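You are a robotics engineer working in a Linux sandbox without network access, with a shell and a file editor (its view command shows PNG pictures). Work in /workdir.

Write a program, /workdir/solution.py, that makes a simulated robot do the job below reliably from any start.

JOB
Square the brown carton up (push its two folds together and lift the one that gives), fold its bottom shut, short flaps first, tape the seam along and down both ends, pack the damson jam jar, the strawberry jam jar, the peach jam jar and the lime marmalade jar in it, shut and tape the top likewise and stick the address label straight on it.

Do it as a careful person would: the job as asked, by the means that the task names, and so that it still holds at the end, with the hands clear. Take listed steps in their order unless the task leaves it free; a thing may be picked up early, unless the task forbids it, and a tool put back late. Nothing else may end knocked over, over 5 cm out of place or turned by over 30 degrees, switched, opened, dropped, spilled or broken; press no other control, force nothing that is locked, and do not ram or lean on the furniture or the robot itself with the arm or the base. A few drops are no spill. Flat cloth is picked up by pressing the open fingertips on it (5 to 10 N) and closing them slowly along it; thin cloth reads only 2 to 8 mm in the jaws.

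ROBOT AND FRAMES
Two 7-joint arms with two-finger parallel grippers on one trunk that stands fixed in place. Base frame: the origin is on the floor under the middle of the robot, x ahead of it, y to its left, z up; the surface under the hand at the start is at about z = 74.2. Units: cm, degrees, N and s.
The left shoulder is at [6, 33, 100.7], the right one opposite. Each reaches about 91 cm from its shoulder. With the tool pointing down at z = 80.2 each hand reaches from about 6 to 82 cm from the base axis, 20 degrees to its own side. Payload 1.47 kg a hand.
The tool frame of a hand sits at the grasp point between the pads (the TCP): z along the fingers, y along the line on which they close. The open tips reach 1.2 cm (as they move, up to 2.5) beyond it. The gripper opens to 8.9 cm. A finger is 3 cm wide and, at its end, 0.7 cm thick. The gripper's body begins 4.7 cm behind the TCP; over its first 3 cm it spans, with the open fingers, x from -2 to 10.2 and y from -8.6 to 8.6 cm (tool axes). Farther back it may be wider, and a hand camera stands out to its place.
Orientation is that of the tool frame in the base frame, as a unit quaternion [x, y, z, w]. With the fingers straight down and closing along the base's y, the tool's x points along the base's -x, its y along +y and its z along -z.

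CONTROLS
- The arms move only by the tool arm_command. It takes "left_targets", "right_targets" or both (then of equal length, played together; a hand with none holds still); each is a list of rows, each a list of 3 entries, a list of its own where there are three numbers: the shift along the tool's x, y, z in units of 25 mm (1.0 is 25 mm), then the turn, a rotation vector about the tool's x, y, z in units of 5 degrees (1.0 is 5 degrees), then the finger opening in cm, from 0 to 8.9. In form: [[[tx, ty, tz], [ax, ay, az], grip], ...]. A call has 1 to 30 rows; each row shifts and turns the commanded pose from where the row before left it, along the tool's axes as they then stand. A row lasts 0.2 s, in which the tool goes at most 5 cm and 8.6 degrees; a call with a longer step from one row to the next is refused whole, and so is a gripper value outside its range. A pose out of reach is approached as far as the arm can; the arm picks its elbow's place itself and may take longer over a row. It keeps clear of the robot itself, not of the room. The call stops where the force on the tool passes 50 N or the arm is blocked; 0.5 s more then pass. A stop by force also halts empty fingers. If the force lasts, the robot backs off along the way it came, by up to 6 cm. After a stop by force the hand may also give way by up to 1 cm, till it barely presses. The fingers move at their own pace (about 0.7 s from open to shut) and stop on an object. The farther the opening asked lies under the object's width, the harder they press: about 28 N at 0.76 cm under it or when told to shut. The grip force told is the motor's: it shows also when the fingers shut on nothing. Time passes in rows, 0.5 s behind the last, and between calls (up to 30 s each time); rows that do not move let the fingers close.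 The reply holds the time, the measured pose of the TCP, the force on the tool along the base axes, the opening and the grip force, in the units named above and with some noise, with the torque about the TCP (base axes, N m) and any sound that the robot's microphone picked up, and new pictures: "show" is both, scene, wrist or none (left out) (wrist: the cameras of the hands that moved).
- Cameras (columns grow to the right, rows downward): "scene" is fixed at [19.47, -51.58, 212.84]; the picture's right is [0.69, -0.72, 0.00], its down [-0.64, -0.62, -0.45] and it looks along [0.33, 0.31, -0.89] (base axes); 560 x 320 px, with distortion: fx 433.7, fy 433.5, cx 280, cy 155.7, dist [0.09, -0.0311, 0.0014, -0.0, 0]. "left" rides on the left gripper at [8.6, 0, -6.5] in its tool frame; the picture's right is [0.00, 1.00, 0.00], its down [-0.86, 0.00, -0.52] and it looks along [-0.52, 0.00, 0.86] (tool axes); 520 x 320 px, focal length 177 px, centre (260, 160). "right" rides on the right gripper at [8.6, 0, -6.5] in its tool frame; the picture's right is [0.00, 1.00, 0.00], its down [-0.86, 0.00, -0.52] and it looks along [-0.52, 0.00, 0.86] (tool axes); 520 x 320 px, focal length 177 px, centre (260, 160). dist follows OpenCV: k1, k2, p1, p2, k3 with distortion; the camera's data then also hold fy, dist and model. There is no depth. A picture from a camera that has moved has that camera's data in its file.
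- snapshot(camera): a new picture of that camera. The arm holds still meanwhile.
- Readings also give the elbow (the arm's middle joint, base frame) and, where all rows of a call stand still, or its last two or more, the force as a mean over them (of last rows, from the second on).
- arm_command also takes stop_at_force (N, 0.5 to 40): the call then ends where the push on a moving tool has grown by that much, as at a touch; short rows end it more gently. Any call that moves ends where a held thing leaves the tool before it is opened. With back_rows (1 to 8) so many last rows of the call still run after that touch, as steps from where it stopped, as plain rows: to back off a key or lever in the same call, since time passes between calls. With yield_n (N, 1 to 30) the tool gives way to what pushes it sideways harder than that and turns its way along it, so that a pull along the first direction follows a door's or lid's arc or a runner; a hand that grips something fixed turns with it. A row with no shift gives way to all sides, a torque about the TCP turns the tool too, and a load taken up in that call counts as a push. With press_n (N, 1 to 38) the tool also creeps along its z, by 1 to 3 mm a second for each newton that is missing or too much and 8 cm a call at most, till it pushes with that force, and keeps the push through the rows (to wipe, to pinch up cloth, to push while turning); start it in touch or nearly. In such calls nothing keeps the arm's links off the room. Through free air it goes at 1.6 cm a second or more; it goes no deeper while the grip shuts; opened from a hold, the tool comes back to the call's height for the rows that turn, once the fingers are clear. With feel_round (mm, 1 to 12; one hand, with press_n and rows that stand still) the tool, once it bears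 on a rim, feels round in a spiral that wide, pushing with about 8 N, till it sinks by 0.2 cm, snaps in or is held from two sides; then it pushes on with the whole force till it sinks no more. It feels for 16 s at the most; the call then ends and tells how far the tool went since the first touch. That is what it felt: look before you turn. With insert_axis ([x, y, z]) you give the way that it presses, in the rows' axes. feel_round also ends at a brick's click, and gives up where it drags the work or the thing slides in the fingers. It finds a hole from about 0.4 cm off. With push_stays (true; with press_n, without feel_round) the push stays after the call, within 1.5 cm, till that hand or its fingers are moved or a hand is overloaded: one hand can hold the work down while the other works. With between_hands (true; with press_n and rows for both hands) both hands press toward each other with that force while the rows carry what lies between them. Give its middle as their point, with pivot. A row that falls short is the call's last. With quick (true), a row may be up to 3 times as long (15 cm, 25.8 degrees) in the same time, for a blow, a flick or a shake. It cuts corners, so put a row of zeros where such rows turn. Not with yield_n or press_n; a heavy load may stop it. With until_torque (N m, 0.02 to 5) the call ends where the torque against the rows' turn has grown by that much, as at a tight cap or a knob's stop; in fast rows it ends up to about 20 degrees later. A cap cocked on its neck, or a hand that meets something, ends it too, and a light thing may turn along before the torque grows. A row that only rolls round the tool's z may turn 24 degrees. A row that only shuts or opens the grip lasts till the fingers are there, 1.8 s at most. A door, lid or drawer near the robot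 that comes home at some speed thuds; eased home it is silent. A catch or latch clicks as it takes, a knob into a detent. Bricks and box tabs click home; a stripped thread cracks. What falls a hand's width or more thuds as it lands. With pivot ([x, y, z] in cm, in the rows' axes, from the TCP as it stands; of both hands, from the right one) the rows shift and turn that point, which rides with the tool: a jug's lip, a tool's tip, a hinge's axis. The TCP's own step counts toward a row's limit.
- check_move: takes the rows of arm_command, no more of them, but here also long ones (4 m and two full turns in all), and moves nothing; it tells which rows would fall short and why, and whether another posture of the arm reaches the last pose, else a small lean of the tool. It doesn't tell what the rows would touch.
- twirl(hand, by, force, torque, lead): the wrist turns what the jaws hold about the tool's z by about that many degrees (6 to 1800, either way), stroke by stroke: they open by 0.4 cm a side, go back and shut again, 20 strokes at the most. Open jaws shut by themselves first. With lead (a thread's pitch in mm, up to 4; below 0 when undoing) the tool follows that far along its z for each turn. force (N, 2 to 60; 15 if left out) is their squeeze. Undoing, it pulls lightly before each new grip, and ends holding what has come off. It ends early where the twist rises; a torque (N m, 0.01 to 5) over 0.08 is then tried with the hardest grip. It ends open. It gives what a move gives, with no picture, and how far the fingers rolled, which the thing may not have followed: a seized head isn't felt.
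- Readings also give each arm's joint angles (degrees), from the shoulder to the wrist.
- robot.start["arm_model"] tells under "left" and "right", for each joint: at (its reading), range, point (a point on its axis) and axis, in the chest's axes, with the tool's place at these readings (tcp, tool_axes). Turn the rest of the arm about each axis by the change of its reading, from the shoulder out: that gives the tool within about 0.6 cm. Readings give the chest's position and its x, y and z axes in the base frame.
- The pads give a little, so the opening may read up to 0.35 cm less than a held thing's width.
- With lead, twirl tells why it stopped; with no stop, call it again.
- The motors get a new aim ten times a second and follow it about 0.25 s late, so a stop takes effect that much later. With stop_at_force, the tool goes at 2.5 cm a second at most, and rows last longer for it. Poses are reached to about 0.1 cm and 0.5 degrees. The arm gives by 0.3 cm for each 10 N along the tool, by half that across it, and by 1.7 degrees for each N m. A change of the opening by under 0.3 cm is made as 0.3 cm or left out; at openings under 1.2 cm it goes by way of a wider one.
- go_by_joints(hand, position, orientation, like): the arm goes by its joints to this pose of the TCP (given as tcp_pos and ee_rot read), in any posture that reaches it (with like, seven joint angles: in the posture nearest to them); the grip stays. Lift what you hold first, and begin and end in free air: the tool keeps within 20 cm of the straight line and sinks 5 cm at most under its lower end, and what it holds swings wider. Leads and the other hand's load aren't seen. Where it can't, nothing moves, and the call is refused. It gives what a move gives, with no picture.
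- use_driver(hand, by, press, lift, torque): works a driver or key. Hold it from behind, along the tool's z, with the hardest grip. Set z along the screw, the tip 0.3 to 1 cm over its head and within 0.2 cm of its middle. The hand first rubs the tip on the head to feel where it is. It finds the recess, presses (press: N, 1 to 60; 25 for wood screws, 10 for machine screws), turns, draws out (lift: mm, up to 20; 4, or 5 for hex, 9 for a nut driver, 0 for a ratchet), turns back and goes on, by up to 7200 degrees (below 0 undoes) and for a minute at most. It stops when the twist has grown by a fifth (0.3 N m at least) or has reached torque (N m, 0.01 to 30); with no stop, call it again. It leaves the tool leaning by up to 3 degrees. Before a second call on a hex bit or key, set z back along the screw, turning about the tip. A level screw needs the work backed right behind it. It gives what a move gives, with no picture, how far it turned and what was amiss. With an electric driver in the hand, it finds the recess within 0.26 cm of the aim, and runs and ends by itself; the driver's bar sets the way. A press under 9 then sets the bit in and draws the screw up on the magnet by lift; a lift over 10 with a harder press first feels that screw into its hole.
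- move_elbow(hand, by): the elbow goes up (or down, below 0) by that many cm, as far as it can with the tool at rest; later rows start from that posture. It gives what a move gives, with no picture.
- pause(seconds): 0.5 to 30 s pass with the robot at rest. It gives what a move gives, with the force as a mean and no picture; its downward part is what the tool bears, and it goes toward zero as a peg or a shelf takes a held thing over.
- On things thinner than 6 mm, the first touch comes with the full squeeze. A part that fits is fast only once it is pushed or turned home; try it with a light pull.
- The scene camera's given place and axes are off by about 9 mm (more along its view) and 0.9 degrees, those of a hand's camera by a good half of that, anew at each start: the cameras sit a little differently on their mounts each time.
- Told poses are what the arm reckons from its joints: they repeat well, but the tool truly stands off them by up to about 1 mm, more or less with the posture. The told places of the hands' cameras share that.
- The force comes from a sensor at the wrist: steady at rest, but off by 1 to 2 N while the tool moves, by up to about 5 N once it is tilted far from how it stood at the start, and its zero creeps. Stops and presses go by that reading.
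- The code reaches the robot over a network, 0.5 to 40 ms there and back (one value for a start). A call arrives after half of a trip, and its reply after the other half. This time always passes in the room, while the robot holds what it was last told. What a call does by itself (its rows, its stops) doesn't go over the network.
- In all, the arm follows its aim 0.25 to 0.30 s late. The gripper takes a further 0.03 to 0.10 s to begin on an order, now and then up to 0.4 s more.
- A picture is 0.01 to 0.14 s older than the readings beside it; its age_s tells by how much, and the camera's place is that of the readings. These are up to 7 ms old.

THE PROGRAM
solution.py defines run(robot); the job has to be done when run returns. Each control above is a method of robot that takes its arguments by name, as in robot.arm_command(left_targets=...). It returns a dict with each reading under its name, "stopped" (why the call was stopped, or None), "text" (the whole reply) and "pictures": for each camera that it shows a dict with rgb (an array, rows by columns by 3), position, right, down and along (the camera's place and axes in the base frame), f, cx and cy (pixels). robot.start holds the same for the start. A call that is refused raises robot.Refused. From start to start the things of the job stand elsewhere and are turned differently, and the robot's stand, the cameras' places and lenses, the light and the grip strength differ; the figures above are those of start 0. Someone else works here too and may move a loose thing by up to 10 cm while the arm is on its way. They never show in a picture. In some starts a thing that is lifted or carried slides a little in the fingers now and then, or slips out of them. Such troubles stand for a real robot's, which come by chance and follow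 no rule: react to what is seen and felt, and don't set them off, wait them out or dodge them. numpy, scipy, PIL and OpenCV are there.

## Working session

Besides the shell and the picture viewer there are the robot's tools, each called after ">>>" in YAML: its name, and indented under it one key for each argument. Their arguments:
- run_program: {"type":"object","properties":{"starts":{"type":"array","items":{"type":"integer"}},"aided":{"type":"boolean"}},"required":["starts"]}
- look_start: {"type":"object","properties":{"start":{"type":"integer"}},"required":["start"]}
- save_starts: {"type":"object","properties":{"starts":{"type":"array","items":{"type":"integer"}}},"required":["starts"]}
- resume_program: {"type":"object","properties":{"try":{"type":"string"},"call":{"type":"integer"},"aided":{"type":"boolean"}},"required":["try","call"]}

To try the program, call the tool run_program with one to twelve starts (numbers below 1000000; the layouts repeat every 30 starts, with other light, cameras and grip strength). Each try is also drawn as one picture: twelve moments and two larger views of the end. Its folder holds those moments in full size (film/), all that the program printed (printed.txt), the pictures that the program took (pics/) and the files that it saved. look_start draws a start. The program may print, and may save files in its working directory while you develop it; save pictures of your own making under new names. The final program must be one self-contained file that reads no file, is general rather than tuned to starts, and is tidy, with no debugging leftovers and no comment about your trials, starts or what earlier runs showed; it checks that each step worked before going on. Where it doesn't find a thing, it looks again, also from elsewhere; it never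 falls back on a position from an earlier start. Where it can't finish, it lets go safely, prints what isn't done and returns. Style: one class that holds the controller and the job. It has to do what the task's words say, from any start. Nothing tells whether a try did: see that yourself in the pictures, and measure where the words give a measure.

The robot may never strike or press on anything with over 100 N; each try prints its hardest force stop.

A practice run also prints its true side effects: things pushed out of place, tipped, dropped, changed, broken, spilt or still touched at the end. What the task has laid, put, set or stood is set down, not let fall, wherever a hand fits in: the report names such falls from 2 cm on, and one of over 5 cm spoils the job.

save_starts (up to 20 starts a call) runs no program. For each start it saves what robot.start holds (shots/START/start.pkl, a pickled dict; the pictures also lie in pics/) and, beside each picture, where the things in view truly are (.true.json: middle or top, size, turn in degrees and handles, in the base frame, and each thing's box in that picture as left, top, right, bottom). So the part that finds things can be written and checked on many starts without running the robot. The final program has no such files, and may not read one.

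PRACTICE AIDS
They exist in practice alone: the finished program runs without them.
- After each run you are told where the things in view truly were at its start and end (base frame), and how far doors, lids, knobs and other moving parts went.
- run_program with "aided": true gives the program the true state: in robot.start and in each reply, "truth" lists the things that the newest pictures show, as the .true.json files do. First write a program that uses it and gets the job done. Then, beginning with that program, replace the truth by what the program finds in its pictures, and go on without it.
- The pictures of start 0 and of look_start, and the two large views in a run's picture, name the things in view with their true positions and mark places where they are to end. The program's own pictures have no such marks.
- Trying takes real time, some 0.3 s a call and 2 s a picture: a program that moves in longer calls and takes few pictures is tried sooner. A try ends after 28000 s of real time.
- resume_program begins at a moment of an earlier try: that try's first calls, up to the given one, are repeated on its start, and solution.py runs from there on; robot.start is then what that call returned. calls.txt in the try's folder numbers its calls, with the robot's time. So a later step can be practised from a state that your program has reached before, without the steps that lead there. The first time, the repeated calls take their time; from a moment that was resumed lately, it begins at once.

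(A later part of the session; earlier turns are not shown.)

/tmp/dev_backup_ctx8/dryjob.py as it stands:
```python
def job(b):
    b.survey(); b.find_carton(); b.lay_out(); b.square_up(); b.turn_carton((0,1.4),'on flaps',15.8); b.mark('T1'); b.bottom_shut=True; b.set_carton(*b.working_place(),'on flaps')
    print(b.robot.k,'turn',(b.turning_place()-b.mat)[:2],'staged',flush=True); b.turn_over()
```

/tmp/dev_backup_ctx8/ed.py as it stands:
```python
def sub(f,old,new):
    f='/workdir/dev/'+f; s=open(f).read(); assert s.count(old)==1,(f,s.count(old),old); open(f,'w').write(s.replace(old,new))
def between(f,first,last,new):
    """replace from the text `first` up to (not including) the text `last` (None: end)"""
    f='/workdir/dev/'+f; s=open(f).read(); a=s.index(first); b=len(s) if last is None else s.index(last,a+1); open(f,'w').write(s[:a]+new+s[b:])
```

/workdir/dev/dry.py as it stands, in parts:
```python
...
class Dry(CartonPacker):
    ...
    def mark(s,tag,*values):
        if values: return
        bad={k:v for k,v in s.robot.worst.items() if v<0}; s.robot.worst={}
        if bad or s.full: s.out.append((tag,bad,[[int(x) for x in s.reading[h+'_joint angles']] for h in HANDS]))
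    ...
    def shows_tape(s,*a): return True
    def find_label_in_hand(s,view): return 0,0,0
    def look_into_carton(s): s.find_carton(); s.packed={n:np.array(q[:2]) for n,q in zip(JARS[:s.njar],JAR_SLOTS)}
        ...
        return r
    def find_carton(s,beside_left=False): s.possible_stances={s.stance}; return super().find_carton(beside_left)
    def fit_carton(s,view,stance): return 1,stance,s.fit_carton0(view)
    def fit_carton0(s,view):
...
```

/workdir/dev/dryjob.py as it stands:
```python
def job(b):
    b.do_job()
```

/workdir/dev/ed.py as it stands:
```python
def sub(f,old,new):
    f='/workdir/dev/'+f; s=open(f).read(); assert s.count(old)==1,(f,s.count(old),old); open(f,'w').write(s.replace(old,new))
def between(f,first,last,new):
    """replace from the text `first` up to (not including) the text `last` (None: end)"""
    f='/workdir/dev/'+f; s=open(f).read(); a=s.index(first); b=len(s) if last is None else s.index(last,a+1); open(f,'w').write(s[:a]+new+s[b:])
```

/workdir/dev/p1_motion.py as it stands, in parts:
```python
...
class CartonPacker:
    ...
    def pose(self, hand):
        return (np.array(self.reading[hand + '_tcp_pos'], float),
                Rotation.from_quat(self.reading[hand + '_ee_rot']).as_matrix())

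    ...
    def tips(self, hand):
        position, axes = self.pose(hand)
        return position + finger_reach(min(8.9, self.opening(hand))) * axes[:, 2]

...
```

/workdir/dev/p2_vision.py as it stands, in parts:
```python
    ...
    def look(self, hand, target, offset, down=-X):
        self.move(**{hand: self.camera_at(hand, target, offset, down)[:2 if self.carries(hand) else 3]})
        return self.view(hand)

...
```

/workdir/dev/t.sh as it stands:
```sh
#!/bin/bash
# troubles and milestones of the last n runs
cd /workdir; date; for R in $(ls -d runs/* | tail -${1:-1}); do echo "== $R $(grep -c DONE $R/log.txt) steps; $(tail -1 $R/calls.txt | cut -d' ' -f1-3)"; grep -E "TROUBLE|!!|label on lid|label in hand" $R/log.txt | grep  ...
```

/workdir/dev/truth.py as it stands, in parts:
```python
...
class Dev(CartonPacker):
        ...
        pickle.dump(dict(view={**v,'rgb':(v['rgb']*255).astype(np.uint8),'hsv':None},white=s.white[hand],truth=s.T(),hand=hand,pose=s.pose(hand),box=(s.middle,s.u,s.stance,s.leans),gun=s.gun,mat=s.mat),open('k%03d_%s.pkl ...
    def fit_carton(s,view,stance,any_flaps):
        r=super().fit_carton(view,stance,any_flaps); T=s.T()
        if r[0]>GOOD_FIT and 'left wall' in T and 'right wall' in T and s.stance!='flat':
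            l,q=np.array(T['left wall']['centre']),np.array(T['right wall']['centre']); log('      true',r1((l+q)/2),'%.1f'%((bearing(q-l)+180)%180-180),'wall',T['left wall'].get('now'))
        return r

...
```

```bash
cd /workdir && cat > /tmp/e.py <<'E'
exec(open('/workdir/dev/ed.py').read())
sub('dry.py',"    def find_label_in_hand(s,view): return 0,0,0","    def find_label_in_hand(s):\n        s.find_carton(beside_left=True); st=s.tips('left')+3*s.pose('left')[1][:,2]\n        for o in (12*s.u+16*Z,16*s.u-4*s.v+12*Z): s.look('right',st,o,-s.v); s.mark('label view')\n        return 0,0,0")
sub('dry.py',"def find_carton(s,beside_left=False):","def find_carton(s,beside_left=False,any_flaps=False):")
sub('dry.py',"def fit_carton(s,view,stance):","def fit_carton(s,view,stance,any_flaps):")
E
python3 /tmp/e.py; time python3 dev/dry.py 2>&1 | cut -c1-150 | tail -60
```

```text
clamped | L peach | n=2 6:-1.5 18:-0.4
label gripped | L J5 | n=4 25:-1.2 24:-0.9 27:-0.9 6:-0.7
view upright | L J5 | n=6 20:-5.0 28:-5.0 25:-1.1 24:-0.8 27:-0.8
jar gripped | R peach | n=1 7:-0.3
jar gripped | L lime | n=1 7:-0.6
gun down | L J7 | n=2 8:-1.3 17:-1.3
gun down | arms | n=2 8:-0.3 17:-0.2
jar gripped | L stand | n=2 8:-1.4 13:-0.5
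gun down | L J5 | n=5 12:-2.8 25:-0.2 10:-0.1 24:-0.1 27:-0.1
shorts held | L J5 | n=1 12:-2.1
pinched | L J5 | n=1 12:-1.1
hold | L J5 | n=1 12:-1.1
anchored | L J5 | n=3 12:-3.4 29:-0.7 22:-0.4
floor | L strawberry | n=1 13:-0.1
flat | L strawberry | n=1 13:-0.0
lifted | L strawberry | n=1 13:-0.0
eased | L strawberry | n=1 13:-0.0
view on flaps | R reach | n=5 28:-2.0 20:-1.5 19:-1.2 15:-0.3 13:-0.2
down near wall | R torso | n=5 28:-1.8 20:-1.3 19:-1.1 13:-0.6 22:-0.5
view upright | R reach | n=5 28:-2.0 20:-1.5 19:-1.2 15:-0.2 13:-0.2
cut | R J3 | n=5 19:-2.5 22:-2.2 13:-2.0 28:-2.0 20:-1.9
gun down | R J3 | n=5 22:-1.1 28:-1.1 13:-1.1 20:-1.1 19:-0.8
view flat | L torso | n=1 15:-1.0
view on flaps | L reach | n=4 28:-1.5 20:-1.0 15:-0.6 19:-0.4
floor | L peach | n=1 18:-0.8
flat | L peach | n=1 18:-0.7
lifted | L peach | n=1 18:-0.7
eased | L peach | n=1 18:-0.7
arc | L peach | n=1 18:-0.8
turned | L reach | n=3 28:-1.1 19:-0.9 20:-0.7
turned | R reach | n=3 28:-1.6 20:-1.2 19:-1.1
down | L reach | n=3 28:-1.2 19:-0.8 20:-0.7
down | R reach | n=3 28:-1.3 19:-0.9 20:-0.9
short ready | R reach | n=1 19:-1.4
half way | R reach | n=1 19:-0.6
view lying | L lime | n=2 28:-1.1 19:-0.2
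down | L feeder | n=3 19:-1.1 20:-0.8 28:-0.1
view upright | L reach | n=3 28:-1.6 19:-0.6 20:-0.3
down near wall | R J3 | n=1 19:-0.0
laid | L ik | n=1 19:-6.3
let go | L ik | n=1 19:-0.2
view on flaps | L J5 | n=2 20:-5.0 28:-4.3
view on flaps | L J7 | n=2 20:-1.4 28:-0.8
view lying | R reach | n=2 28:-0.7 20:-0.2
view upright | L J7 | n=2 28:-2.0 20:-0.7
cut | arms | n=1 22:-0.2
clamped | L damson | n=2 25:-0.4 28:-0.2
clamped | L lime | n=2 26:-0.4 29:-0.1
jar gripped | L peach | n=1 26:-0.1
view on flaps | R ik | n=1 28:-23.4
view on flaps | R J4 | n=1 28:-1.0
down | L lime | n=1 28:-1.0
view lying | L feeder | n=1 28:-1.1
view upright | L lime | n=1 28:-0.4
splayed | L ik | n=1 28:-0.1
splayed | L reach | n=1 28:-2.6
view upright | L J2 | n=1 28:-1.0
view upright | L J4 | n=1 28:-1.0
view upright | L J6 | n=1 28:-1.0
view upright | L torso | n=1 28:-12.5
real	2m19.857s
user	4m17.516s
sys	0m0.181s
```

>>> run_program:
  starts: [88,72,62,63,64,65,67,68]
  aided: true

```text
start 88: the program ran to its end; ended at 597 s after 339 calls; force stops 4, the hardest at 58 N; side effects: none; picture: runs/066_start88/film.png
truly, at the start (base frame, cm): brown carton middle [66.8, -31.1, 74.4], turned -98.0 degrees; damson jam jar middle [59.6, -5.8, 77.1], turned 28.0 degrees; brown carton inside top [62.8, -30.6, 81.5], turned -98.0 degrees; strawberry jam jar middle [58.4, 11.2, 77.1], turned -7.0 degrees; peach jam jar middle [68.8, 10.1, 77.1], turned -137.0 degrees; lime marmalade jar middle [67.8, -8.7, 77.1], turned -176.0 degrees; address label middle [79.4, -0.8, 81.5], turned -87.0 degrees; brown carton front bottom flap middle [58.7, -30.0, 74.4], turned to 0.0 degrees (shut 90.0, open 0.0); brown carton left bottom flap middle [59.5, -27.1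, 75.0], turned to 0.0 degrees (shut 90.0, open 0.0); brown carton back bottom flap middle [56.8, -43.9, 75.3], turned to 0.0 degrees (shut 90.0, open 0.0); brown carton left wall middle [67.2, -28.1, 75.0], turned to 2.0 degrees (shut 90.0, open 0.0); brown carton back wall middle [64.8, -45.0, 75.3], turned to 178.0 degrees (shut 90.0, open 0.0); brown carton left top flap middle [74.9, -29.2, 75.0], turned to 0.0 degrees (shut 90.0, open 0.0); brown carton front top flap middle [74.8, -32.3, 74.4], turned to 0.0 degrees (shut 90.0, open 0.0); brown carton back top flap middle [72.9, -46.1, 75.3], turned to 0.0 degrees (shut 90.0, open 0.0)
truly, at the end (base frame, cm): brown carton middle [70.1, -29.8, 78.9], turned -89.0 degrees; damson jam jar middle [59.8, -6.0, 77.1], turned 29.0 degrees; brown carton inside top [62.9, -29.9, 75.0], turned -89.0 degrees; strawberry jam jar middle [58.4, 11.2, 77.1], turned -7.0 degrees; peach jam jar middle [68.8, 10.1, 77.1], turned -137.0 degrees; lime marmalade jar middle [67.8, -8.7, 77.1], turned -176.0 degrees; address label middle [79.4, -0.8, 81.5], turned -87.0 degrees; brown carton back top flap middle [55.8, -30.3, 87.1], turned to 1.2 degrees (shut 90.0, open 0.0); brown carton right top flap middle [63.1, -40.2, 86.7], turned to -0.0 degrees (shut 90.0, open 0.0); brown carton left top flap middle [62.7, -19.9, 86.7], turned to 0.8 degrees (shut 90.0, open 0.0); brown carton front top flap middle [68.9, -29.8, 86.9], turned to 20.1 degrees (shut 90.0, open 0.0); brown carton back wall middle [55.8, -30.3, 78.9], turned to 91.1 degrees (shut 90.0, open 0.0); brown carton right wall middle [63.1, -40.2, 78.9], turned to 88.9 degrees (shut 90.0, open 0.0); brown carton left wall middle [62.7, -19.8, 78.9], turned to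 88.9 degrees (shut 90.0, open 0.0); brown carton back bottom flap middle [59.3, -30.2, 74.4], turned to 90.0 degrees (shut 90.0, open 0.0); brown carton right bottom flap middle [63.0, -36.6, 74.7], turned to 89.8 degrees (shut 90.0, open 0.0)
truly, parts that move: brown carton front bottom flap turns from 90 (shut) to 0 (open) degrees: 0 at the start, -0.1 to 90.3 on the way, 90.1 at the end; brown carton left bottom flap turns from 90 (shut) to 0 (open) degrees: 0 at the start, 0 to 103.2 on the way, 89.8 at the end; brown carton back bottom flap turns from 90 (shut) to 0 (open) degrees: 0 at the start, -0.3 to 90.3 on the way, 90 at the end; brown carton left wall turns from 90 (shut) to 0 (open) degrees: 2 at the start, 2 to 135 on the way, 88.9 at the end; brown carton back wall turns from 90 (shut) to 0 (open) degrees: 178 at the start, 45 to 178 on the way, 91.1 at the end; brown carton left top flap turns from 90 (shut) to 0 (open) degrees: 0 at the start, 0 to 0.8 on the way, 0.8 at the end; brown carton front top flap turns from 90 (shut) to 0 (open) degrees: 0 at the start, -0.4 to 25.3 on the way, 20.1 at the end; brown carton back top flap turns from 90 (shut) to 0 (open) degrees: 0 at the start, -0.1 to 2.5 on the way, 1.2 at the end
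Stopped because the carton is not to be seen as it should stand. Not done: turning it over, opening it wide, packing the damson jam jar, packing the strawberry jam jar, packing the peach jam jar, packing the lime marmalade jar, shutting and taping its top, sticking the label on.

start 72: the program ran to its end; ended at 547 s after 314 calls; force stops 0; side effects: none; picture: runs/066_start72/film.png
truly, at the start (base frame, cm): brown carton middle [60.9, -15.5, 74.4], turned -66.0 degrees; damson jam jar middle [54.4, 24.7, 77.1], turned -80.0 degrees; brown carton inside top [57.3, -17.1, 81.5], turned -66.0 degrees; strawberry jam jar middle [55.7, 6.3, 77.1], turned 39.0 degrees; peach jam jar middle [66.1, 25.8, 77.1], turned 80.0 degrees; lime marmalade jar middle [58.2, 15.3, 77.1], turned -108.0 degrees; address label middle [74.0, 12.6, 81.5], turned -83.0 degrees; brown carton left bottom flap middle [52.6, -15.9, 75.0], turned to 0.0 degrees (shut 90.0, open 0.0); brown carton front bottom flap middle [53.5, -18.8, 74.4], turned to 0.0 degrees (shut 90.0, open 0.0); brown carton left wall middle [59.7, -12.7, 75.0], turned to 2.0 degrees (shut 90.0, open 0.0); brown carton back bottom flap middle [59.2, -31.5, 75.3], turned to 0.0 degrees (shut 90.0, open 0.0); brown carton left top flap middle [66.7, -9.5, 75.0], turned to 0.0 degrees (shut 90.0, open 0.0); brown carton back wall middle [66.6, -28.2, 75.3], turned to 178.0 degrees (shut 90.0, open 0.0); brown carton front top flap middle [68.3, -12.1, 74.4], turned to 0.0 degrees (shut 90.0, open 0.0); brown carton back top flap middle [74.0, -24.9, 75.3], turned to 0.0 degrees (shut 90.0, open 0.0); label feeder middle [76.6, 12.9, 77.7], turned -83.0 degrees
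truly, at the end (base frame, cm): brown carton middle [64.1, -14.2, 78.9], turned -39.0 degrees; damson jam jar middle [57.9, -14.7, 78.0], turned -79.0 degrees; brown carton inside top [59.7, -19.8, 75.0], turned -39.0 degrees; strawberry jam jar middle [55.7, 6.3, 77.1], turned 39.0 degrees; peach jam jar middle [66.1, 25.8, 77.1], turned 80.0 degrees; lime marmalade jar middle [58.2, 15.3, 77.1], turned -108.0 degrees; address label middle [74.0, 12.6, 81.5], turned -83.0 degrees; brown carton back top flap middle [54.1, -27.1, 86.5], turned to -34.0 degrees (shut 90.0, open 0.0); brown carton left top flap middle [51.8, -13.5, 86.7], turned to -1.1 degrees (shut 90.0, open 0.0); brown carton right top flap middle [67.7, -26.2, 86.7], turned to -0.0 degrees (shut 90.0, open 0.0); brown carton back wall middle [55.4, -25.6, 79.0], turned to 91.2 degrees (shut 90.0, open 0.0); brown carton front top flap middle [65.2, -12.9, 86.7], turned to -27.1 degrees (shut 90.0, open 0.0); brown carton left wall middle [51.8, -13.5, 78.9], turned to 88.8 degrees (shut 90.0, open 0.0); brown carton right wall middle [67.7, -26.2, 78.9], turned to 88.8 degrees (shut 90.0, open 0.0); brown carton back bottom flap middle [57.6, -22.8, 74.4], turned to 89.9 degrees (shut 90.0, open 0.0)
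truly, parts that move: brown carton left bottom flap turns from 90 (shut) to 0 (open) degrees: 0 at the start, 0 to 104.6 on the way, 89.7 at the end; brown carton front bottom flap turns from 90 (shut) to 0 (open) degrees: 0 at the start, -0.3 to 90.3 on the way, 90 at the end; brown carton left wall turns from 90 (shut) to 0 (open) degrees: 2 at the start, 2 to 134.8 on the way, 88.8 at the end; brown carton back bottom flap turns from 90 (shut) to 0 (open) degrees: 0 at the start, -0.7 to 90.3 on the way, 89.9 at the end; brown carton left top flap turns from 90 (shut) to 0 (open) degrees: 0 at the start, -1.1 to 0 on the way, -1.1 at the end; brown carton back wall turns from 90 (shut) to 0 (open) degrees: 178 at the start, 45.2 to 178 on the way, 91.2 at the end; brown carton front top flap turns from 90 (shut) to 0 (open) degrees: 0 at the start, -62.5 to 0.7 on the way, -27.1 at the end; brown carton back top flap turns from 90 (shut) to 0 (open) degrees: 0 at the start, -61.5 to 2.1 on the way, -34 at the end
Stopped because neither hand reaches the strawberry jam jar. Not done: packing the strawberry jam jar, packing the peach jam jar, packing the lime marmalade jar, shutting and taping its top, sticking the label on.

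start 62: the program ran to its end; ended at 402 s after 228 calls; force stops 0; side effects: none; picture: runs/066_start62/film.png
truly, at the start (base frame, cm): damson jam jar middle [56.5, 10.7, 77.1], turned 14.0 degrees; brown carton inside top [64.8, -12.7, 81.5], turned -97.0 degrees; strawberry jam jar middle [57.6, 2.0, 77.1], turned -173.0 degrees; peach jam jar middle [63.5, 21.4, 77.1], turned 78.0 degrees; lime marmalade jar middle [64.8, 1.8, 77.1], turned 9.0 degrees; address label middle [76.0, 8.0, 81.5], turned -90.0 degrees; brown carton back bottom flap middle [59.1, -26.2, 75.3], turned to 0.0 degrees (shut 90.0, open 0.0); brown carton right bottom flap middle [59.1, -29.2, 74.6], turned to -0.0 degrees (shut 90.0, open 0.0); brown carton front bottom flap middle [60.7, -12.3, 74.4], turned to 0.0 degrees (shut 90.0, open 0.0); brown carton back wall middle [67.1, -27.1, 75.3], turned to 178.0 degrees (shut 90.0, open 0.0); brown carton left bottom flap middle [61.4, -9.3, 75.0], turned to 0.0 degrees (shut 90.0, open 0.0); brown carton left wall middle [69.1, -10.2, 75.0], turned to 2.0 degrees (shut 90.0, open 0.0); brown carton back top flap middle [75.2, -28.0, 75.3], turned to 0.0 degrees (shut 90.0, open 0.0); brown carton front top flap middle [76.8, -14.1, 74.4], turned to 0.0 degrees (shut 90.0, open 0.0); brown carton left top flap middle [76.8, -11.1, 75.0], turned to 0.0 degrees (shut 90.0, open 0.0); red tape gun middle [67.1, -54.2, 76.9], turned 9.0 degrees
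truly, at the end (base frame, cm): brown carton middle [82.5, -48.5, 85.6], turned -7.0 degrees; damson jam jar middle [56.5, 10.7, 77.1], turned 14.0 degrees; brown carton inside top [83.3, -41.4, 89.7], turned -7.0 degrees; strawberry jam jar middle [57.6, 2.0, 77.1], turned -173.0 degrees; peach jam jar middle [63.5, 21.4, 77.1], turned 78.0 degrees; lime marmalade jar middle [64.8, 1.8, 77.1], turned 9.0 degrees; address label middle [76.0, 8.0, 81.5], turned -90.0 degrees; brown carton left bottom flap middle [76.8, -40.7, 89.9], turned to 89.9 degrees (shut 90.0, open 0.0); brown carton left wall middle [73.3, -40.1, 85.7], turned to 89.0 degrees (shut 90.0, open 0.0); brown carton back bottom flap middle [84.0, -37.8, 90.3], turned to 90.2 degrees (shut 90.0, open 0.0); brown carton front bottom flap middle [82.9, -45.0, 90.2], turned to 90.2 degrees (shut 90.0, open 0.0)
truly, parts that move: brown carton back bottom flap turns from 90 (shut) to 0 (open) degrees: 0 at the start, -0.2 to 90.3 on the way, 90.2 at the end; brown carton right bottom flap turns from 90 (shut) to 0 (open) degrees: -0 at the start, -0 to 106.9 on the way, 89.9 at the end; brown carton front bottom flap turns from 90 (shut) to 0 (open) degrees: 0 at the start, -0.1 to 90.3 on the way, 90.2 at the end; brown carton back wall turns from 90 (shut) to 0 (open) degrees: 178 at the start, 45 to 178 on the way, 91 at the end; brown carton left bottom flap turns from 90 (shut) to 0 (open) degrees: 0 at the start, 0 to 101.6 on the way, 89.9 at the end; brown carton left wall turns from 90 (shut) to 0 (open) degrees: 2 at the start, 2 to 135 on the way, 89 at the end; brown carton back top flap turns from 90 (shut) to 0 (open) degrees: 0 at the start, -0.5 to 2.4 on the way, 1.4 at the end; brown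 carton front top flap turns from 90 (shut) to 0 (open) degrees: 0 at the start, -0.6 to 1.4 on the way, -0.6 at the end
Stopped because a hand could not reach its place. Not done: turning it over, opening it wide, packing the damson jam jar, packing the strawberry jam jar, packing the peach jam jar, packing the lime marmalade jar, shutting and taping its top, sticking the label on.

start 63: the program ran to its end; ended at 675 s after 371 calls; force stops 0; side effects: none; picture: runs/066_start63/film.png
truly, at the start (base frame, cm): brown carton middle [65.1, -14.5, 74.4], turned -72.0 degrees; damson jam jar middle [44.9, 10.2, 77.1], turned -85.0 degrees; brown carton inside top [61.3, -15.7, 81.5], turned -72.0 degrees; strawberry jam jar middle [56.1, 5.8, 77.1], turned 152.0 degrees; peach jam jar middle [57.3, 18.6, 77.1], turned 33.0 degrees; lime marmalade jar middle [47.4, 21.1, 77.1], turned 178.0 degrees; address label middle [68.4, 7.0, 81.5], turned -92.0 degrees; label feeder middle [71.0, 7.0, 77.7], turned -92.0 degrees; brown carton left bottom flap middle [56.8, -14.0, 75.0], turned to 0.0 degrees (shut 90.0, open 0.0); brown carton front bottom flap middle [57.4, -17.0, 74.4], turned to 0.0 degrees (shut 90.0, open 0.0); brown carton left wall middle [64.2, -11.7, 75.0], turned to 2.0 degrees (shut 90.0, open 0.0); brown carton back bottom flap middle [61.6, -30.3, 75.3], turned to 0.0 degrees (shut 90.0, open 0.0); brown carton back wall middle [69.3, -27.9, 75.3], turned to 178.0 degrees (shut 90.0, open 0.0); brown carton left top flap middle [71.6, -9.3, 75.0], turned to 0.0 degrees (shut 90.0, open 0.0); brown carton front top flap middle [72.9, -12.1, 74.4], turned to 0.0 degrees (shut 90.0, open 0.0)
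truly, at the end (base frame, cm): brown carton middle [65.1, -16.5, 78.9], turned -43.0 degrees; damson jam jar middle [59.2, -16.3, 78.0], turned -89.0 degrees; brown carton inside top [60.2, -21.8, 75.0], turned -43.0 degrees; strawberry jam jar middle [64.7, -23.3, 78.0], turned 174.0 degrees; peach jam jar middle [54.6, -20.6, 78.0], turned 20.0 degrees; lime marmalade jar middle [47.4, 21.1, 77.1], turned 178.0 degrees; address label middle [68.4, 7.0, 81.5], turned -92.0 degrees; brown carton back top flap middle [54.0, -28.5, 86.5], turned to -33.0 degrees (shut 90.0, open 0.0); brown carton left top flap middle [52.7, -14.8, 86.7], turned to -1.4 degrees (shut 90.0, open 0.0); brown carton right top flap middle [67.7, -28.8, 86.7], turned to -1.4 degrees (shut 90.0, open 0.0); brown carton front top flap middle [66.2, -15.3, 86.7], turned to -27.4 degrees (shut 90.0, open 0.0); brown carton left wall middle [52.7, -14.9, 78.9], turned to 89.8 degrees (shut 90.0, open 0.0); brown carton right wall middle [67.6, -28.8, 78.9], turned to 89.8 degrees (shut 90.0, open 0.0); brown carton back bottom flap middle [57.7, -24.4, 74.4], turned to 90.0 degrees (shut 90.0, open 0.0); brown carton left bottom flap middle [55.4, -17.3, 74.7], turned to 89.6 degrees (shut 90.0, open 0.0); brown carton right bottom flap middle [65.0, -26.3, 74.7], turned to 89.7 degrees (shut 90.0, open 0.0)
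truly, parts that move: brown carton left bottom flap turns from 90 (shut) to 0 (open) degrees: 0 at the start, 0 to 103.7 on the way, 89.6 at the end; brown carton front bottom flap turns from 90 (shut) to 0 (open) degrees: 0 at the start, 0 to 90.3 on the way, 90 at the end; brown carton left wall turns from 90 (shut) to 0 (open) degrees: 2 at the start, 2 to 135 on the way, 89.8 at the end; brown carton back bottom flap turns from 90 (shut) to 0 (open) degrees: 0 at the start, -1.2 to 90.4 on the way, 90 at the end; brown carton back wall turns from 90 (shut) to 0 (open) degrees: 178 at the start, 45 to 178 on the way, 90.2 at the end; brown carton left top flap turns from 90 (shut) to 0 (open) degrees: 0 at the start, -3 to 0 on the way, -1.4 at the end; brown carton front top flap turns from 90 (shut) to 0 (open) degrees: 0 at the start, -63 to 1.1 on the way, -27.4 at the end; brown carton back top flap turns from 90 (shut) to 0 (open) degrees: 0 at the start, -59.7 to 1.7 on the way, -33 at the end
Stopped because neither hand reaches the lime marmalade jar. Not done: packing the lime marmalade jar, shutting and taping its top, sticking the label on.

start 64: the program ran to its end; ended at 704 s after 392 calls; force stops 0; side effects: none; picture: runs/066_start64/film.png
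truly, at the start (base frame, cm): brown carton middle [65.1, -14.0, 74.4], turned -75.0 degrees; damson jam jar middle [53.7, 23.4, 77.1], turned 154.0 degrees; brown carton inside top [61.3, -15.1, 81.5], turned -75.0 degrees; strawberry jam jar middle [52.5, 13.9, 77.1], turned -89.0 degrees; peach jam jar middle [61.1, 10.5, 77.1], turned 37.0 degrees; lime marmalade jar middle [66.8, 24.0, 77.1], turned 21.0 degrees; address label middle [71.0, 13.0, 81.5], turned -90.0 degrees; brown carton left bottom flap middle [56.8, -13.1, 75.0], turned to 0.0 degrees (shut 90.0, open 0.0); brown carton front bottom flap middle [57.2, -16.1, 74.4], turned to 0.0 degrees (shut 90.0, open 0.0); brown carton left wall middle [64.3, -11.1, 75.0], turned to 2.0 degrees (shut 90.0, open 0.0); brown carton back bottom flap middle [60.9, -29.6, 75.3], turned to 0.0 degrees (shut 90.0, open 0.0); label feeder middle [73.6, 13.0, 77.7], turned -90.0 degrees
truly, at the end (base frame, cm): brown carton middle [63.0, -10.8, 78.9], turned -35.0 degrees; damson jam jar middle [57.3, -11.8, 78.0], turned 145.0 degrees; brown carton inside top [58.9, -16.7, 75.0], turned -35.0 degrees; strawberry jam jar middle [64.0, -17.1, 78.0], turned -44.0 degrees; peach jam jar middle [64.9, 14.4, 77.1], turned 34.0 degrees; lime marmalade jar middle [66.8, 24.0, 77.1], turned 21.0 degrees; address label middle [71.0, 13.0, 81.5], turned -90.0 degrees; brown carton back top flap middle [54.0, -24.4, 86.5], turned to -34.2 degrees (shut 90.0, open 0.0); brown carton right top flap middle [67.5, -22.6, 86.7], turned to -1.1 degrees (shut 90.0, open 0.0); brown carton left top flap middle [50.6, -10.9, 86.7], turned to -1.3 degrees (shut 90.0, open 0.0); brown carton back wall middle [55.1, -22.8, 78.9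], turned to 91.5 degrees (shut 90.0, open 0.0); brown carton front top flap middle [63.9, -9.4, 86.7], turned to -27.3 degrees (shut 90.0, open 0.0); brown carton right wall middle [67.4, -22.6, 78.9], turned to 88.5 degrees (shut 90.0, open 0.0); brown carton left wall middle [50.7, -11.0, 78.9], turned to 88.5 degrees (shut 90.0, open 0.0); brown carton back bottom flap middle [57.1, -19.8, 74.4], turned to 90.0 degrees (shut 90.0, open 0.0); red tape gun middle [64.1, -51.1, 76.9], turned 6.0 degrees
truly, parts that move: brown carton left bottom flap turns from 90 (shut) to 0 (open) degrees: 0 at the start, 0 to 103.9 on the way, 89.7 at the end; brown carton front bottom flap turns from 90 (shut) to 0 (open) degrees: 0 at the start, -0.1 to 90.3 on the way, 90 at the end; brown carton left wall turns from 90 (shut) to 0 (open) degrees: 2 at the start, 2 to 135 on the way, 88.5 at the end; brown carton back bottom flap turns from 90 (shut) to 0 (open) degrees: 0 at the start, -4 to 90.3 on the way, 90 at the end; brown carton back wall turns from 90 (shut) to 0 (open) degrees: 178 at the start, 45 to 178 on the way, 91.5 at the end; brown carton left top flap turns from 90 (shut) to 0 (open) degrees: 0 at the start, -1.3 to 0 on the way, -1.3 at the end; brown carton front top flap turns from 90 (shut) to 0 (open) degrees: 0 at the start, -62.7 to 1 on the way, -27.3 at the end; brown carton back top flap turns from 90 (shut) to 0 (open) degrees: 0 at the start, -61.7 to 1.7 on the way, -34.2 at the end
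Stopped because the peach jam jar is not where it was. Not done: packing the peach jam jar, packing the lime marmalade jar, shutting and taping its top, sticking the label on.

start 65: the program crashed; ended at 339 s after 193 calls; force stops 0; side effects: jp gun is still touched; picture: runs/066_start65/film.png
truly, at the start (base frame, cm): brown carton middle [53.8, -22.1, 74.4], turned -109.0 degrees; damson jam jar middle [48.6, 3.6, 77.1], turned 7.0 degrees; brown carton inside top [50.1, -20.8, 81.5], turned -109.0 degrees; strawberry jam jar middle [41.1, -1.0, 77.1], turned 173.0 degrees; peach jam jar middle [56.1, 2.2, 77.1], turned 96.0 degrees; lime marmalade jar middle [47.7, 16.9, 77.1], turned 26.0 degrees; address label middle [66.0, 3.0, 81.5], turned -90.0 degrees; brown carton back bottom flap middle [41.6, -32.7, 75.3], turned to 0.0 degrees (shut 90.0, open 0.0); brown carton front bottom flap middle [46.2, -19.5, 74.4], turned to 0.0 degrees (shut 90.0, open 0.0); brown carton left bottom flap middle [47.5, -16.8, 75.0], turned to 0.0 degrees (shut 90.0, open 0.0); brown carton back wall middle [49.3, -35.4, 75.3], turned to 178.0 degrees (shut 90.0, open 0.0); brown carton left wall middle [54.8, -19.3, 75.0], turned to 2.0 degrees (shut 90.0, open 0.0); brown carton back top flap middle [56.9, -38.0, 75.3], turned to 0.0 degrees (shut 90.0, open 0.0); brown carton left top flap middle [62.2, -21.8, 75.0], turned to 0.0 degrees (shut 90.0, open 0.0); brown carton front top flap middle [61.5, -24.8, 74.4], turned to 0.0 degrees (shut 90.0, open 0.0); label feeder middle [68.6, 3.0, 77.7], turned -90.0 degrees
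truly, at the end (base frame, cm): brown carton middle [55.7, -28.8, 85.8], turned -37.0 degrees; damson jam jar middle [48.6, 3.6, 77.1], turned 7.0 degrees; brown carton inside top [60.1, -23.1, 89.8], turned -37.0 degrees; strawberry jam jar middle [41.1, -1.0, 77.1], turned 173.0 degrees; peach jam jar middle [56.1, 2.2, 77.1], turned 96.0 degrees; lime marmalade jar middle [47.7, 16.9, 77.1], turned 26.0 degrees; address label middle [66.0, 3.0, 81.5], turned -90.0 degrees; red tape gun middle [44.8, -10.8, 98.0], turned -38.0 degrees; brown carton back bottom flap middle [62.6, -20.5, 90.4], turned to 90.1 degrees (shut 90.0, open 0.0); brown carton left bottom flap middle [54.9, -19.3, 90.0], turned to 89.9 degrees (shut 90.0, open 0.0); brown carton back wall middle [64.8, -17.7, 85.8], turned to 91.8 degrees (shut 90.0, open 0.0); brown carton front bottom flap middle [57.9, -26.0, 90.4], turned to 90.2 degrees (shut 90.0, open 0.0); brown carton left wall middle [52.2, -17.1, 85.8], turned to 88.2 degrees (shut 90.0, open 0.0); brown carton back top flap middle [64.7, -17.7, 77.7], turned to 1.5 degrees (shut 90.0, open 0.0); brown carton left top flap middle [52.2, -17.1, 78.1], turned to 0.0 degrees (shut 90.0, open 0.0); brown carton front top flap middle [55.7, -28.9, 77.7], turned to -0.4 degrees (shut 90.0, open 0.0)
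truly, parts that move: brown carton back bottom flap turns from 90 (shut) to 0 (open) degrees: 0 at the start, 0 to 90.3 on the way, 90.1 at the end; brown carton front bottom flap turns from 90 (shut) to 0 (open) degrees: 0 at the start, -0.2 to 90.3 on the way, 90.2 at the end; brown carton left bottom flap turns from 90 (shut) to 0 (open) degrees: 0 at the start, 0 to 103.5 on the way, 89.9 at the end; brown carton back wall turns from 90 (shut) to 0 (open) degrees: 178 at the start, 45 to 178 on the way, 91.8 at the end; brown carton left wall turns from 90 (shut) to 0 (open) degrees: 2 at the start, 2 to 135 on the way, 88.2 at the end; brown carton back top flap turns from 90 (shut) to 0 (open) degrees: 0 at the start, 0 to 2 on the way, 1.5 at the end; brown carton left top flap turns from 90 (shut) to 0 (open) degrees: 0 at the start, 0 to 0 on the way, 0 at the end; brown carton front top flap turns from 90 (shut) to 0 (open) degrees: 0 at the start, -1.1 to 1.3 on the way, -0.4 at the end
Stopped because a hand could not reach its place. Not done: shutting and taping its bottom, turning it over, opening it wide, packing the damson jam jar, packing the strawberry jam jar, packing the peach jam jar, packing the lime marmalade jar, shutting and taping its top, sticking the label on.
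Traceback (most recent call last):
  File "solution.py", line 1612, in run
    b.do_job(); b.state()
    ~~~~~~~~^^
  File "solution.py", line 1550, in do_job
    self.withdraw(HANDS)
    ~~~~~~~~~~~~~^^^^^^^
  File "solution.py", line 1512, in withdraw
    self.shift(hand, max(0, 102 - self.pose(hand)[0][2]) * Z)
    ~~~~~~~~~~^^^^^^^^^^^^^^^^^^^^^^^^^^^^^^^^^^^^^^^^^^^^^^^
  File "solution.py", line 405, in shift
    return self.move(**{hand: (start[0] + by,)}, **options)
           ~~~~~~~~~^^^^^^^^^^^^^^^^^^^^^^^^^^^^^^^^^^^^^^^
  File "solution.py", line 392, in move
    self.need(not short, 'a hand could not reach its place')
    ~~~~~~~~~^^^^^^^^^^^^^^^^^^^^^^^^^^^^^^^^^^^^^^^^^^^^^^^
  File "solution.py", line 470, in need
    raise Trouble(trouble)
<run_path>.Trouble: a hand could not reach its place

start 67: the program ran to its end; ended at 387 s after 216 calls; force stops 0; side effects: none; picture: runs/066_start67/film.png
truly, at the start (base frame, cm): damson jam jar middle [64.0, 18.1, 77.1], turned -179.0 degrees; brown carton inside top [66.9, -14.3, 81.5], turned -107.0 degrees; strawberry jam jar middle [57.2, 6.8, 77.1], turned 48.0 degrees; peach jam jar middle [67.0, 11.0, 77.1], turned 84.0 degrees; lime marmalade jar middle [67.4, 3.1, 77.1], turned 130.0 degrees; address label middle [76.0, 8.0, 81.5], turned -90.0 degrees; brown carton back bottom flap middle [58.8, -26.4, 75.3], turned to 0.0 degrees (shut 90.0, open 0.0); brown carton front bottom flap middle [62.9, -13.1, 74.4], turned to 0.0 degrees (shut 90.0, open 0.0); brown carton left bottom flap middle [64.2, -10.3, 75.0], turned to 0.0 degrees (shut 90.0, open 0.0); brown carton right bottom flap middle [58.3, -29.4, 74.6], turned to -0.0 degrees (shut 90.0, open 0.0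); brown carton back wall middle [66.6, -28.8, 75.3], turned to 178.0 degrees (shut 90.0, open 0.0); brown carton left wall middle [71.6, -12.6, 75.0], turned to 2.0 degrees (shut 90.0, open 0.0); brown carton back top flap middle [74.4, -31.2, 75.3], turned to 0.0 degrees (shut 90.0, open 0.0); brown carton left top flap middle [79.0, -14.8, 75.0], turned to 0.0 degrees (shut 90.0, open 0.0); brown carton front top flap middle [78.5, -17.8, 74.4], turned to 0.0 degrees (shut 90.0, open 0.0)
truly, at the end (base frame, cm): brown carton middle [73.3, -78.9, 85.6], turned -11.0 degrees; damson jam jar middle [64.0, 18.1, 77.1], turned -179.0 degrees; brown carton inside top [74.6, -71.8, 89.6], turned -11.0 degrees; strawberry jam jar middle [57.2, 6.8, 77.1], turned 48.0 degrees; peach jam jar middle [67.0, 11.0, 77.1], turned 84.0 degrees; lime marmalade jar middle [67.4, 3.1, 77.1], turned 130.0 degrees; address label middle [76.0, 8.0, 81.5], turned -90.0 degrees
truly, parts that move: brown carton back bottom flap turns from 90 (shut) to 0 (open) degrees: 0 at the start, 0 to 90.3 on the way, 90.2 at the end; brown carton front bottom flap turns from 90 (shut) to 0 (open) degrees: 0 at the start, 0 to 90.3 on the way, 90.2 at the end; brown carton left bottom flap turns from 90 (shut) to 0 (open) degrees: 0 at the start, 0 to 102 on the way, 89.9 at the end; brown carton right bottom flap turns from 90 (shut) to 0 (open) degrees: -0 at the start, -0 to 106.8 on the way, 89.9 at the end; brown carton back wall turns from 90 (shut) to 0 (open) degrees: 178 at the start, 45 to 178 on the way, 91.3 at the end; brown carton left wall turns from 90 (shut) to 0 (open) degrees: 2 at the start, 2 to 135 on the way, 88.7 at the end; brown carton back top flap turns from 90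 (shut) to 0 (open) degrees: 0 at the start, -0.5 to 2 on the way, 0.3 at the end; brown carton left top flap turns from 90 (shut) to 0 (open) degrees: 0 at the start, 0 to 0 on the way, 0 at the end
Stopped because the carton is not to be seen as it should stand. Not done: shutting and taping its bottom, turning it over, opening it wide, packing the damson jam jar, packing the strawberry jam jar, packing the peach jam jar, packing the lime marmalade jar, shutting and taping its top, sticking the label on.

start 68: the program ran to its end; ended at 580 s after 318 calls; force stops 0; side effects: none; picture: runs/066_start68/film.png
truly, at the start (base frame, cm): brown carton middle [59.7, -20.6, 74.4], turned -71.0 degrees; damson jam jar middle [48.3, 15.8, 77.1], turned 20.0 degrees; brown carton inside top [55.9, -21.9, 81.5], turned -71.0 degrees; strawberry jam jar middle [52.7, 3.6, 77.1], turned 143.0 degrees; peach jam jar middle [73.2, 13.3, 77.1], turned -105.0 degrees; lime marmalade jar middle [58.5, 16.5, 77.1], turned 144.0 degrees; address label middle [69.2, 2.4, 81.5], turned -89.0 degrees; brown carton left bottom flap middle [51.4, -20.3, 75.0], turned to 0.0 degrees (shut 90.0, open 0.0); brown carton front bottom flap middle [52.0, -23.2, 74.4], turned to 0.0 degrees (shut 90.0, open 0.0); brown carton left wall middle [58.7, -17.7, 75.0], turned to 2.0 degrees (shut 90.0, open 0.0); brown carton back bottom flap middle [56.5, -36.5, 75.3], turned to 0.0 degrees (shut 90.0, open 0.0); brown carton left top flap middle [66.0, -15.2, 75.0], turned to 0.0 degrees (shut 90.0, open 0.0); label feeder middle [71.8, 2.5, 77.7], turned -89.0 degrees; brown carton front top flap middle [67.4, -17.9, 74.4], turned to 0.0 degrees (shut 90.0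, open 0.0); brown carton back wall middle [64.2, -33.8, 75.3], turned to 178.0 degrees (shut 90.0, open 0.0)
truly, at the end (base frame, cm): brown carton middle [64.6, -16.5, 78.9], turned -41.0 degrees; damson jam jar middle [58.5, -16.7, 78.0], turned 4.0 degrees; brown carton inside top [59.9, -21.9, 75.0], turned -41.0 degrees; strawberry jam jar middle [65.6, -22.9, 78.0], turned 150.0 degrees; peach jam jar middle [73.2, 13.3, 77.1], turned -105.0 degrees; lime marmalade jar middle [58.5, 16.5, 77.1], turned 144.0 degrees; address label middle [69.2, 2.4, 81.5], turned -89.0 degrees; brown carton back top flap middle [53.9, -28.9, 86.5], turned to -34.8 degrees (shut 90.0, open 0.0); brown carton left top flap middle [52.3, -15.1, 86.7], turned to -1.1 degrees (shut 90.0, open 0.0); brown carton right top flap middle [67.7, -28.7, 86.7], turned to -1.5 degrees (shut 90.0, open 0.0); brown carton back wall middle [55.3, -27.4, 79.0], turned to 90.6 degrees (shut 90.0, open 0.0); brown carton front top flap middle [65.7, -15.2, 86.7], turned to -27.3 degrees (shut 90.0, open 0.0); brown carton left wall middle [52.3, -15.2, 79.0], turned to 89.4 degrees (shut 90.0, open 0.0); brown carton right wall middle [67.6, -28.7, 79.0], turned to 89.4 degrees (shut 90.0, open 0.0); brown carton back bottom flap middle [57.6, -24.7, 74.4], turned to 89.9 degrees (shut 90.0, open 0.0); brown carton left bottom flap middle [55.0, -17.5, 74.8], turned to 89.7 degrees (shut 90.0, open 0.0)
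truly, parts that move: brown carton left bottom flap turns from 90 (shut) to 0 (open) degrees: 0 at the start, 0 to 103.7 on the way, 89.7 at the end; brown carton front bottom flap turns from 90 (shut) to 0 (open) degrees: 0 at the start, -0.1 to 90.3 on the way, 90 at the end; brown carton left wall turns from 90 (shut) to 0 (open) degrees: 2 at the start, 2 to 135 on the way, 89.4 at the end; brown carton back bottom flap turns from 90 (shut) to 0 (open) degrees: 0 at the start, -0.6 to 90.3 on the way, 89.9 at the end; brown carton left top flap turns from 90 (shut) to 0 (open) degrees: 0 at the start, -1.1 to 0 on the way, -1.1 at the end; brown carton front top flap turns from 90 (shut) to 0 (open) degrees: 0 at the start, -62.8 to 2.7 on the way, -27.3 at the end; brown carton back wall turns from 90 (shut) to 0 (open) degrees: 178 at the start, 45 to 178 on the way, 90.6 at the end; brown carton back top flap turns from 90 (shut) to 0 (open) degrees: 0 at the start, -62.7 to 2 on the way, -34.8 at the end
Stopped because neither hand reaches the peach jam jar. Not done: packing the peach jam jar, packing the lime marmalade jar, shutting and taping its top, sticking the label on.
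```

```bash
cd /workdir && dev/t.sh 8 150 | grep -v "found no way"
```

```text
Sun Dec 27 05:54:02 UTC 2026
== runs/066_start62 4 steps; 228 401.5 s
  !! 163  ["right hand out of reach, approached as far as the arm can: row 1 (row 1: the arm would meet the robot's body; short by 0.5 cm and 0.0 degr
163 TROUBLE a hand could not reach its place
  !! 188  ['right hand out of reach, approached as far as the arm can: row 4 (row 4: the arm is stretched; short by 1.0 cm and 5.0 degrees)'] [[-6, -1
188 TROUBLE a hand could not reach its place
  !! 199  ['right hand out of reach, approached as far as the arm can: row 4 (row 4: the arm is stretched; short by 0.9 cm and 4.0 degrees)'] [[-6, -1
199 TROUBLE a hand could not reach its place
  !! 210  ['right hand out of reach, approached as far as the arm can: row 4 (row 4: the arm is stretched; short by 1.0 cm and 5.0 degrees)'] [[-6, -1
210 TROUBLE a hand could not reach its place
  !! 221  ['right hand out of reach, approached as far as the arm can: row 4 (row 4: the arm is stretched; short by 0.9 cm and 4.0 degrees)'] [[-6, -1
221 TROUBLE a hand could not reach its place
Stopped because a hand could not reach its place. Not done: turning it over, opening it wide, packing the damson jam jar, packing the strawberry jam jar, packing the peach jam jar, packing the lime marmalade jar, shutting and taping its top, sticking
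== runs/066_start63 9 steps; 369 675.0 s
85 TROUBLE the carton is not to be seen as it should stand
333 TROUBLE neither hand reaches the lime marmalade jar
342 TROUBLE neither hand reaches the lime marmalade jar
351 TROUBLE neither hand reaches the lime marmalade jar
364 TROUBLE neither hand reaches the lime marmalade jar
Stopped because neither hand reaches the lime marmalade jar. Not done: packing the lime marmalade jar, shutting and taping its top, sticking the label on.
== runs/066_start64 8 steps; 389 703.5 s
87 TROUBLE the carton is not to be seen as it should stand
  !! 231  ['right hand out of reach, approached as far as the arm can: row 2 (row 2: the arm is stretched; short by 2.1 cm and 1.0 degrees)'] [[24, 12
231 TROUBLE a hand could not reach its place
343 TROUBLE the fingers came down on the peach jam jar
357 TROUBLE the peach jam jar is not where it was
371 TROUBLE the peach jam jar is not where it was
385 TROUBLE the peach jam jar is not where it was
Stopped because the peach jam jar is not where it was. Not done: packing the peach jam jar, packing the lime marmalade jar, shutting and taping its top, sticking the label on.
== runs/066_start65 3 steps; 193 338.8 s
97 TROUBLE the carton is not to be seen as it should stand
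190 TROUBLE the roller does not bear on the carton
  !! 191  ['left hand out of reach, approached as far as the arm can: row 2 (row 2: the arm is stretched; short by 1.1 cm and 0.0 degrees)'] [[15, 81,
191 TROUBLE a hand could not reach its place
  !! 192  ['left hand out of reach, approached as far as the arm can: row 1 (row 1: the arm is stretched; short by 2.1 cm and 0.0 degrees)'] [[17, 80,
192 TROUBLE a hand could not reach its place
  !! 193  ['left hand out of reach, approached as far as the arm can: row 1 (row 1: the arm is stretched; short by 1.1 cm and 0.0 degrees)'] [[16, 82,
    ~~~~~~~~~^^^^^^^^^^^^^^^^^^^^^^^^^^^^^^^^^^^^^^^^^^^^^^^
  File "solution.py", line 470, in need
    raise Trouble(trouble)
<run_path>.Trouble: a hand could not reach its place
== runs/066_start67 3 steps; 216 386.6 s
  !! 163  ["right hand out of reach, approached as far as the arm can: row 2 (row 2: the arm would meet the robot's body; short by 0.3 cm and 0.0 degr
163 TROUBLE a hand could not reach its place
181 TROUBLE the carton is not to be seen as it should stand
195 TROUBLE the carton is not to be seen as it should stand
209 TROUBLE the carton is not to be seen as it should stand
Stopped because the carton is not to be seen as it should stand. Not done: shutting and taping its bottom, turning it over, opening it wide, packing the damson jam jar, packing the strawberry jam jar, packing the peach jam jar, packing the lime marma
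== runs/066_start68 8 steps; 318 580.4 s
284 TROUBLE neither hand reaches the peach jam jar
293 TROUBLE neither hand reaches the peach jam jar
302 TROUBLE neither hand reaches the peach jam jar
311 TROUBLE neither hand reaches the peach jam jar
Stopped because neither hand reaches the peach jam jar. Not done: packing the peach jam jar, packing the lime marmalade jar, shutting and taping its top, sticking the label on.
== runs/066_start72 7 steps; 312 546.9 s
280 TROUBLE neither hand reaches the strawberry jam jar
289 TROUBLE neither hand reaches the strawberry jam jar
298 TROUBLE neither hand reaches the strawberry jam jar
307 TROUBLE neither hand reaches the strawberry jam jar
Stopped because neither hand reaches the strawberry jam jar. Not done: packing the strawberry jam jar, packing the peach jam jar, packing the lime marmalade jar, shutting and taping its top, sticking the label on.
== runs/066_start88 4 steps; 335 597.5 s
  !! 197 stopped in row 3 (right hand): the held thing left the tool [] [[-7, -29, 1, 119, 0, 90, -6], [-48, 34, 17, 89, 11, 35, -45]]
197 TROUBLE the tape gun slipped out of the fingers
  !! 203 stopped in row 4 (right hand): the force on the tool passed its limit at 57 N (the readings are from after the [] [[-7, -29, 1, 119, 0, 90, -
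203 TROUBLE hard stop
  !! 209 stopped in row 5 (right hand): the force on the tool passed its limit at 57 N (the readings are from after the [] [[-7, -29, 1, 119, 0, 90, -
209 TROUBLE hard stop
  !! 214 stopped in row 6 (right hand): the force on the tool passed its limit at 50 N (the readings are from after the [] [[-7, -29, 1, 119, 0, 90, -
214 TROUBLE hard stop
214 TROUBLE hard stop
  !! 273 stopped in row 8 (left hand): the force on the tool passed its limit at 58 N (the readings are from after the  [] [[-7, 80, 69, 109, -6, -50,
273 TROUBLE hard stop
304 TROUBLE the carton is not to be seen as it should stand
318 TROUBLE the carton is not to be seen as it should stand
332 TROUBLE the carton is not to be seen as it should stand
Stopped because the carton is not to be seen as it should stand. Not done: turning it over, opening it wide, packing the damson jam jar, packing the strawberry jam jar, packing the peach jam jar, packing the lime marmalade jar, shutting and taping it
```

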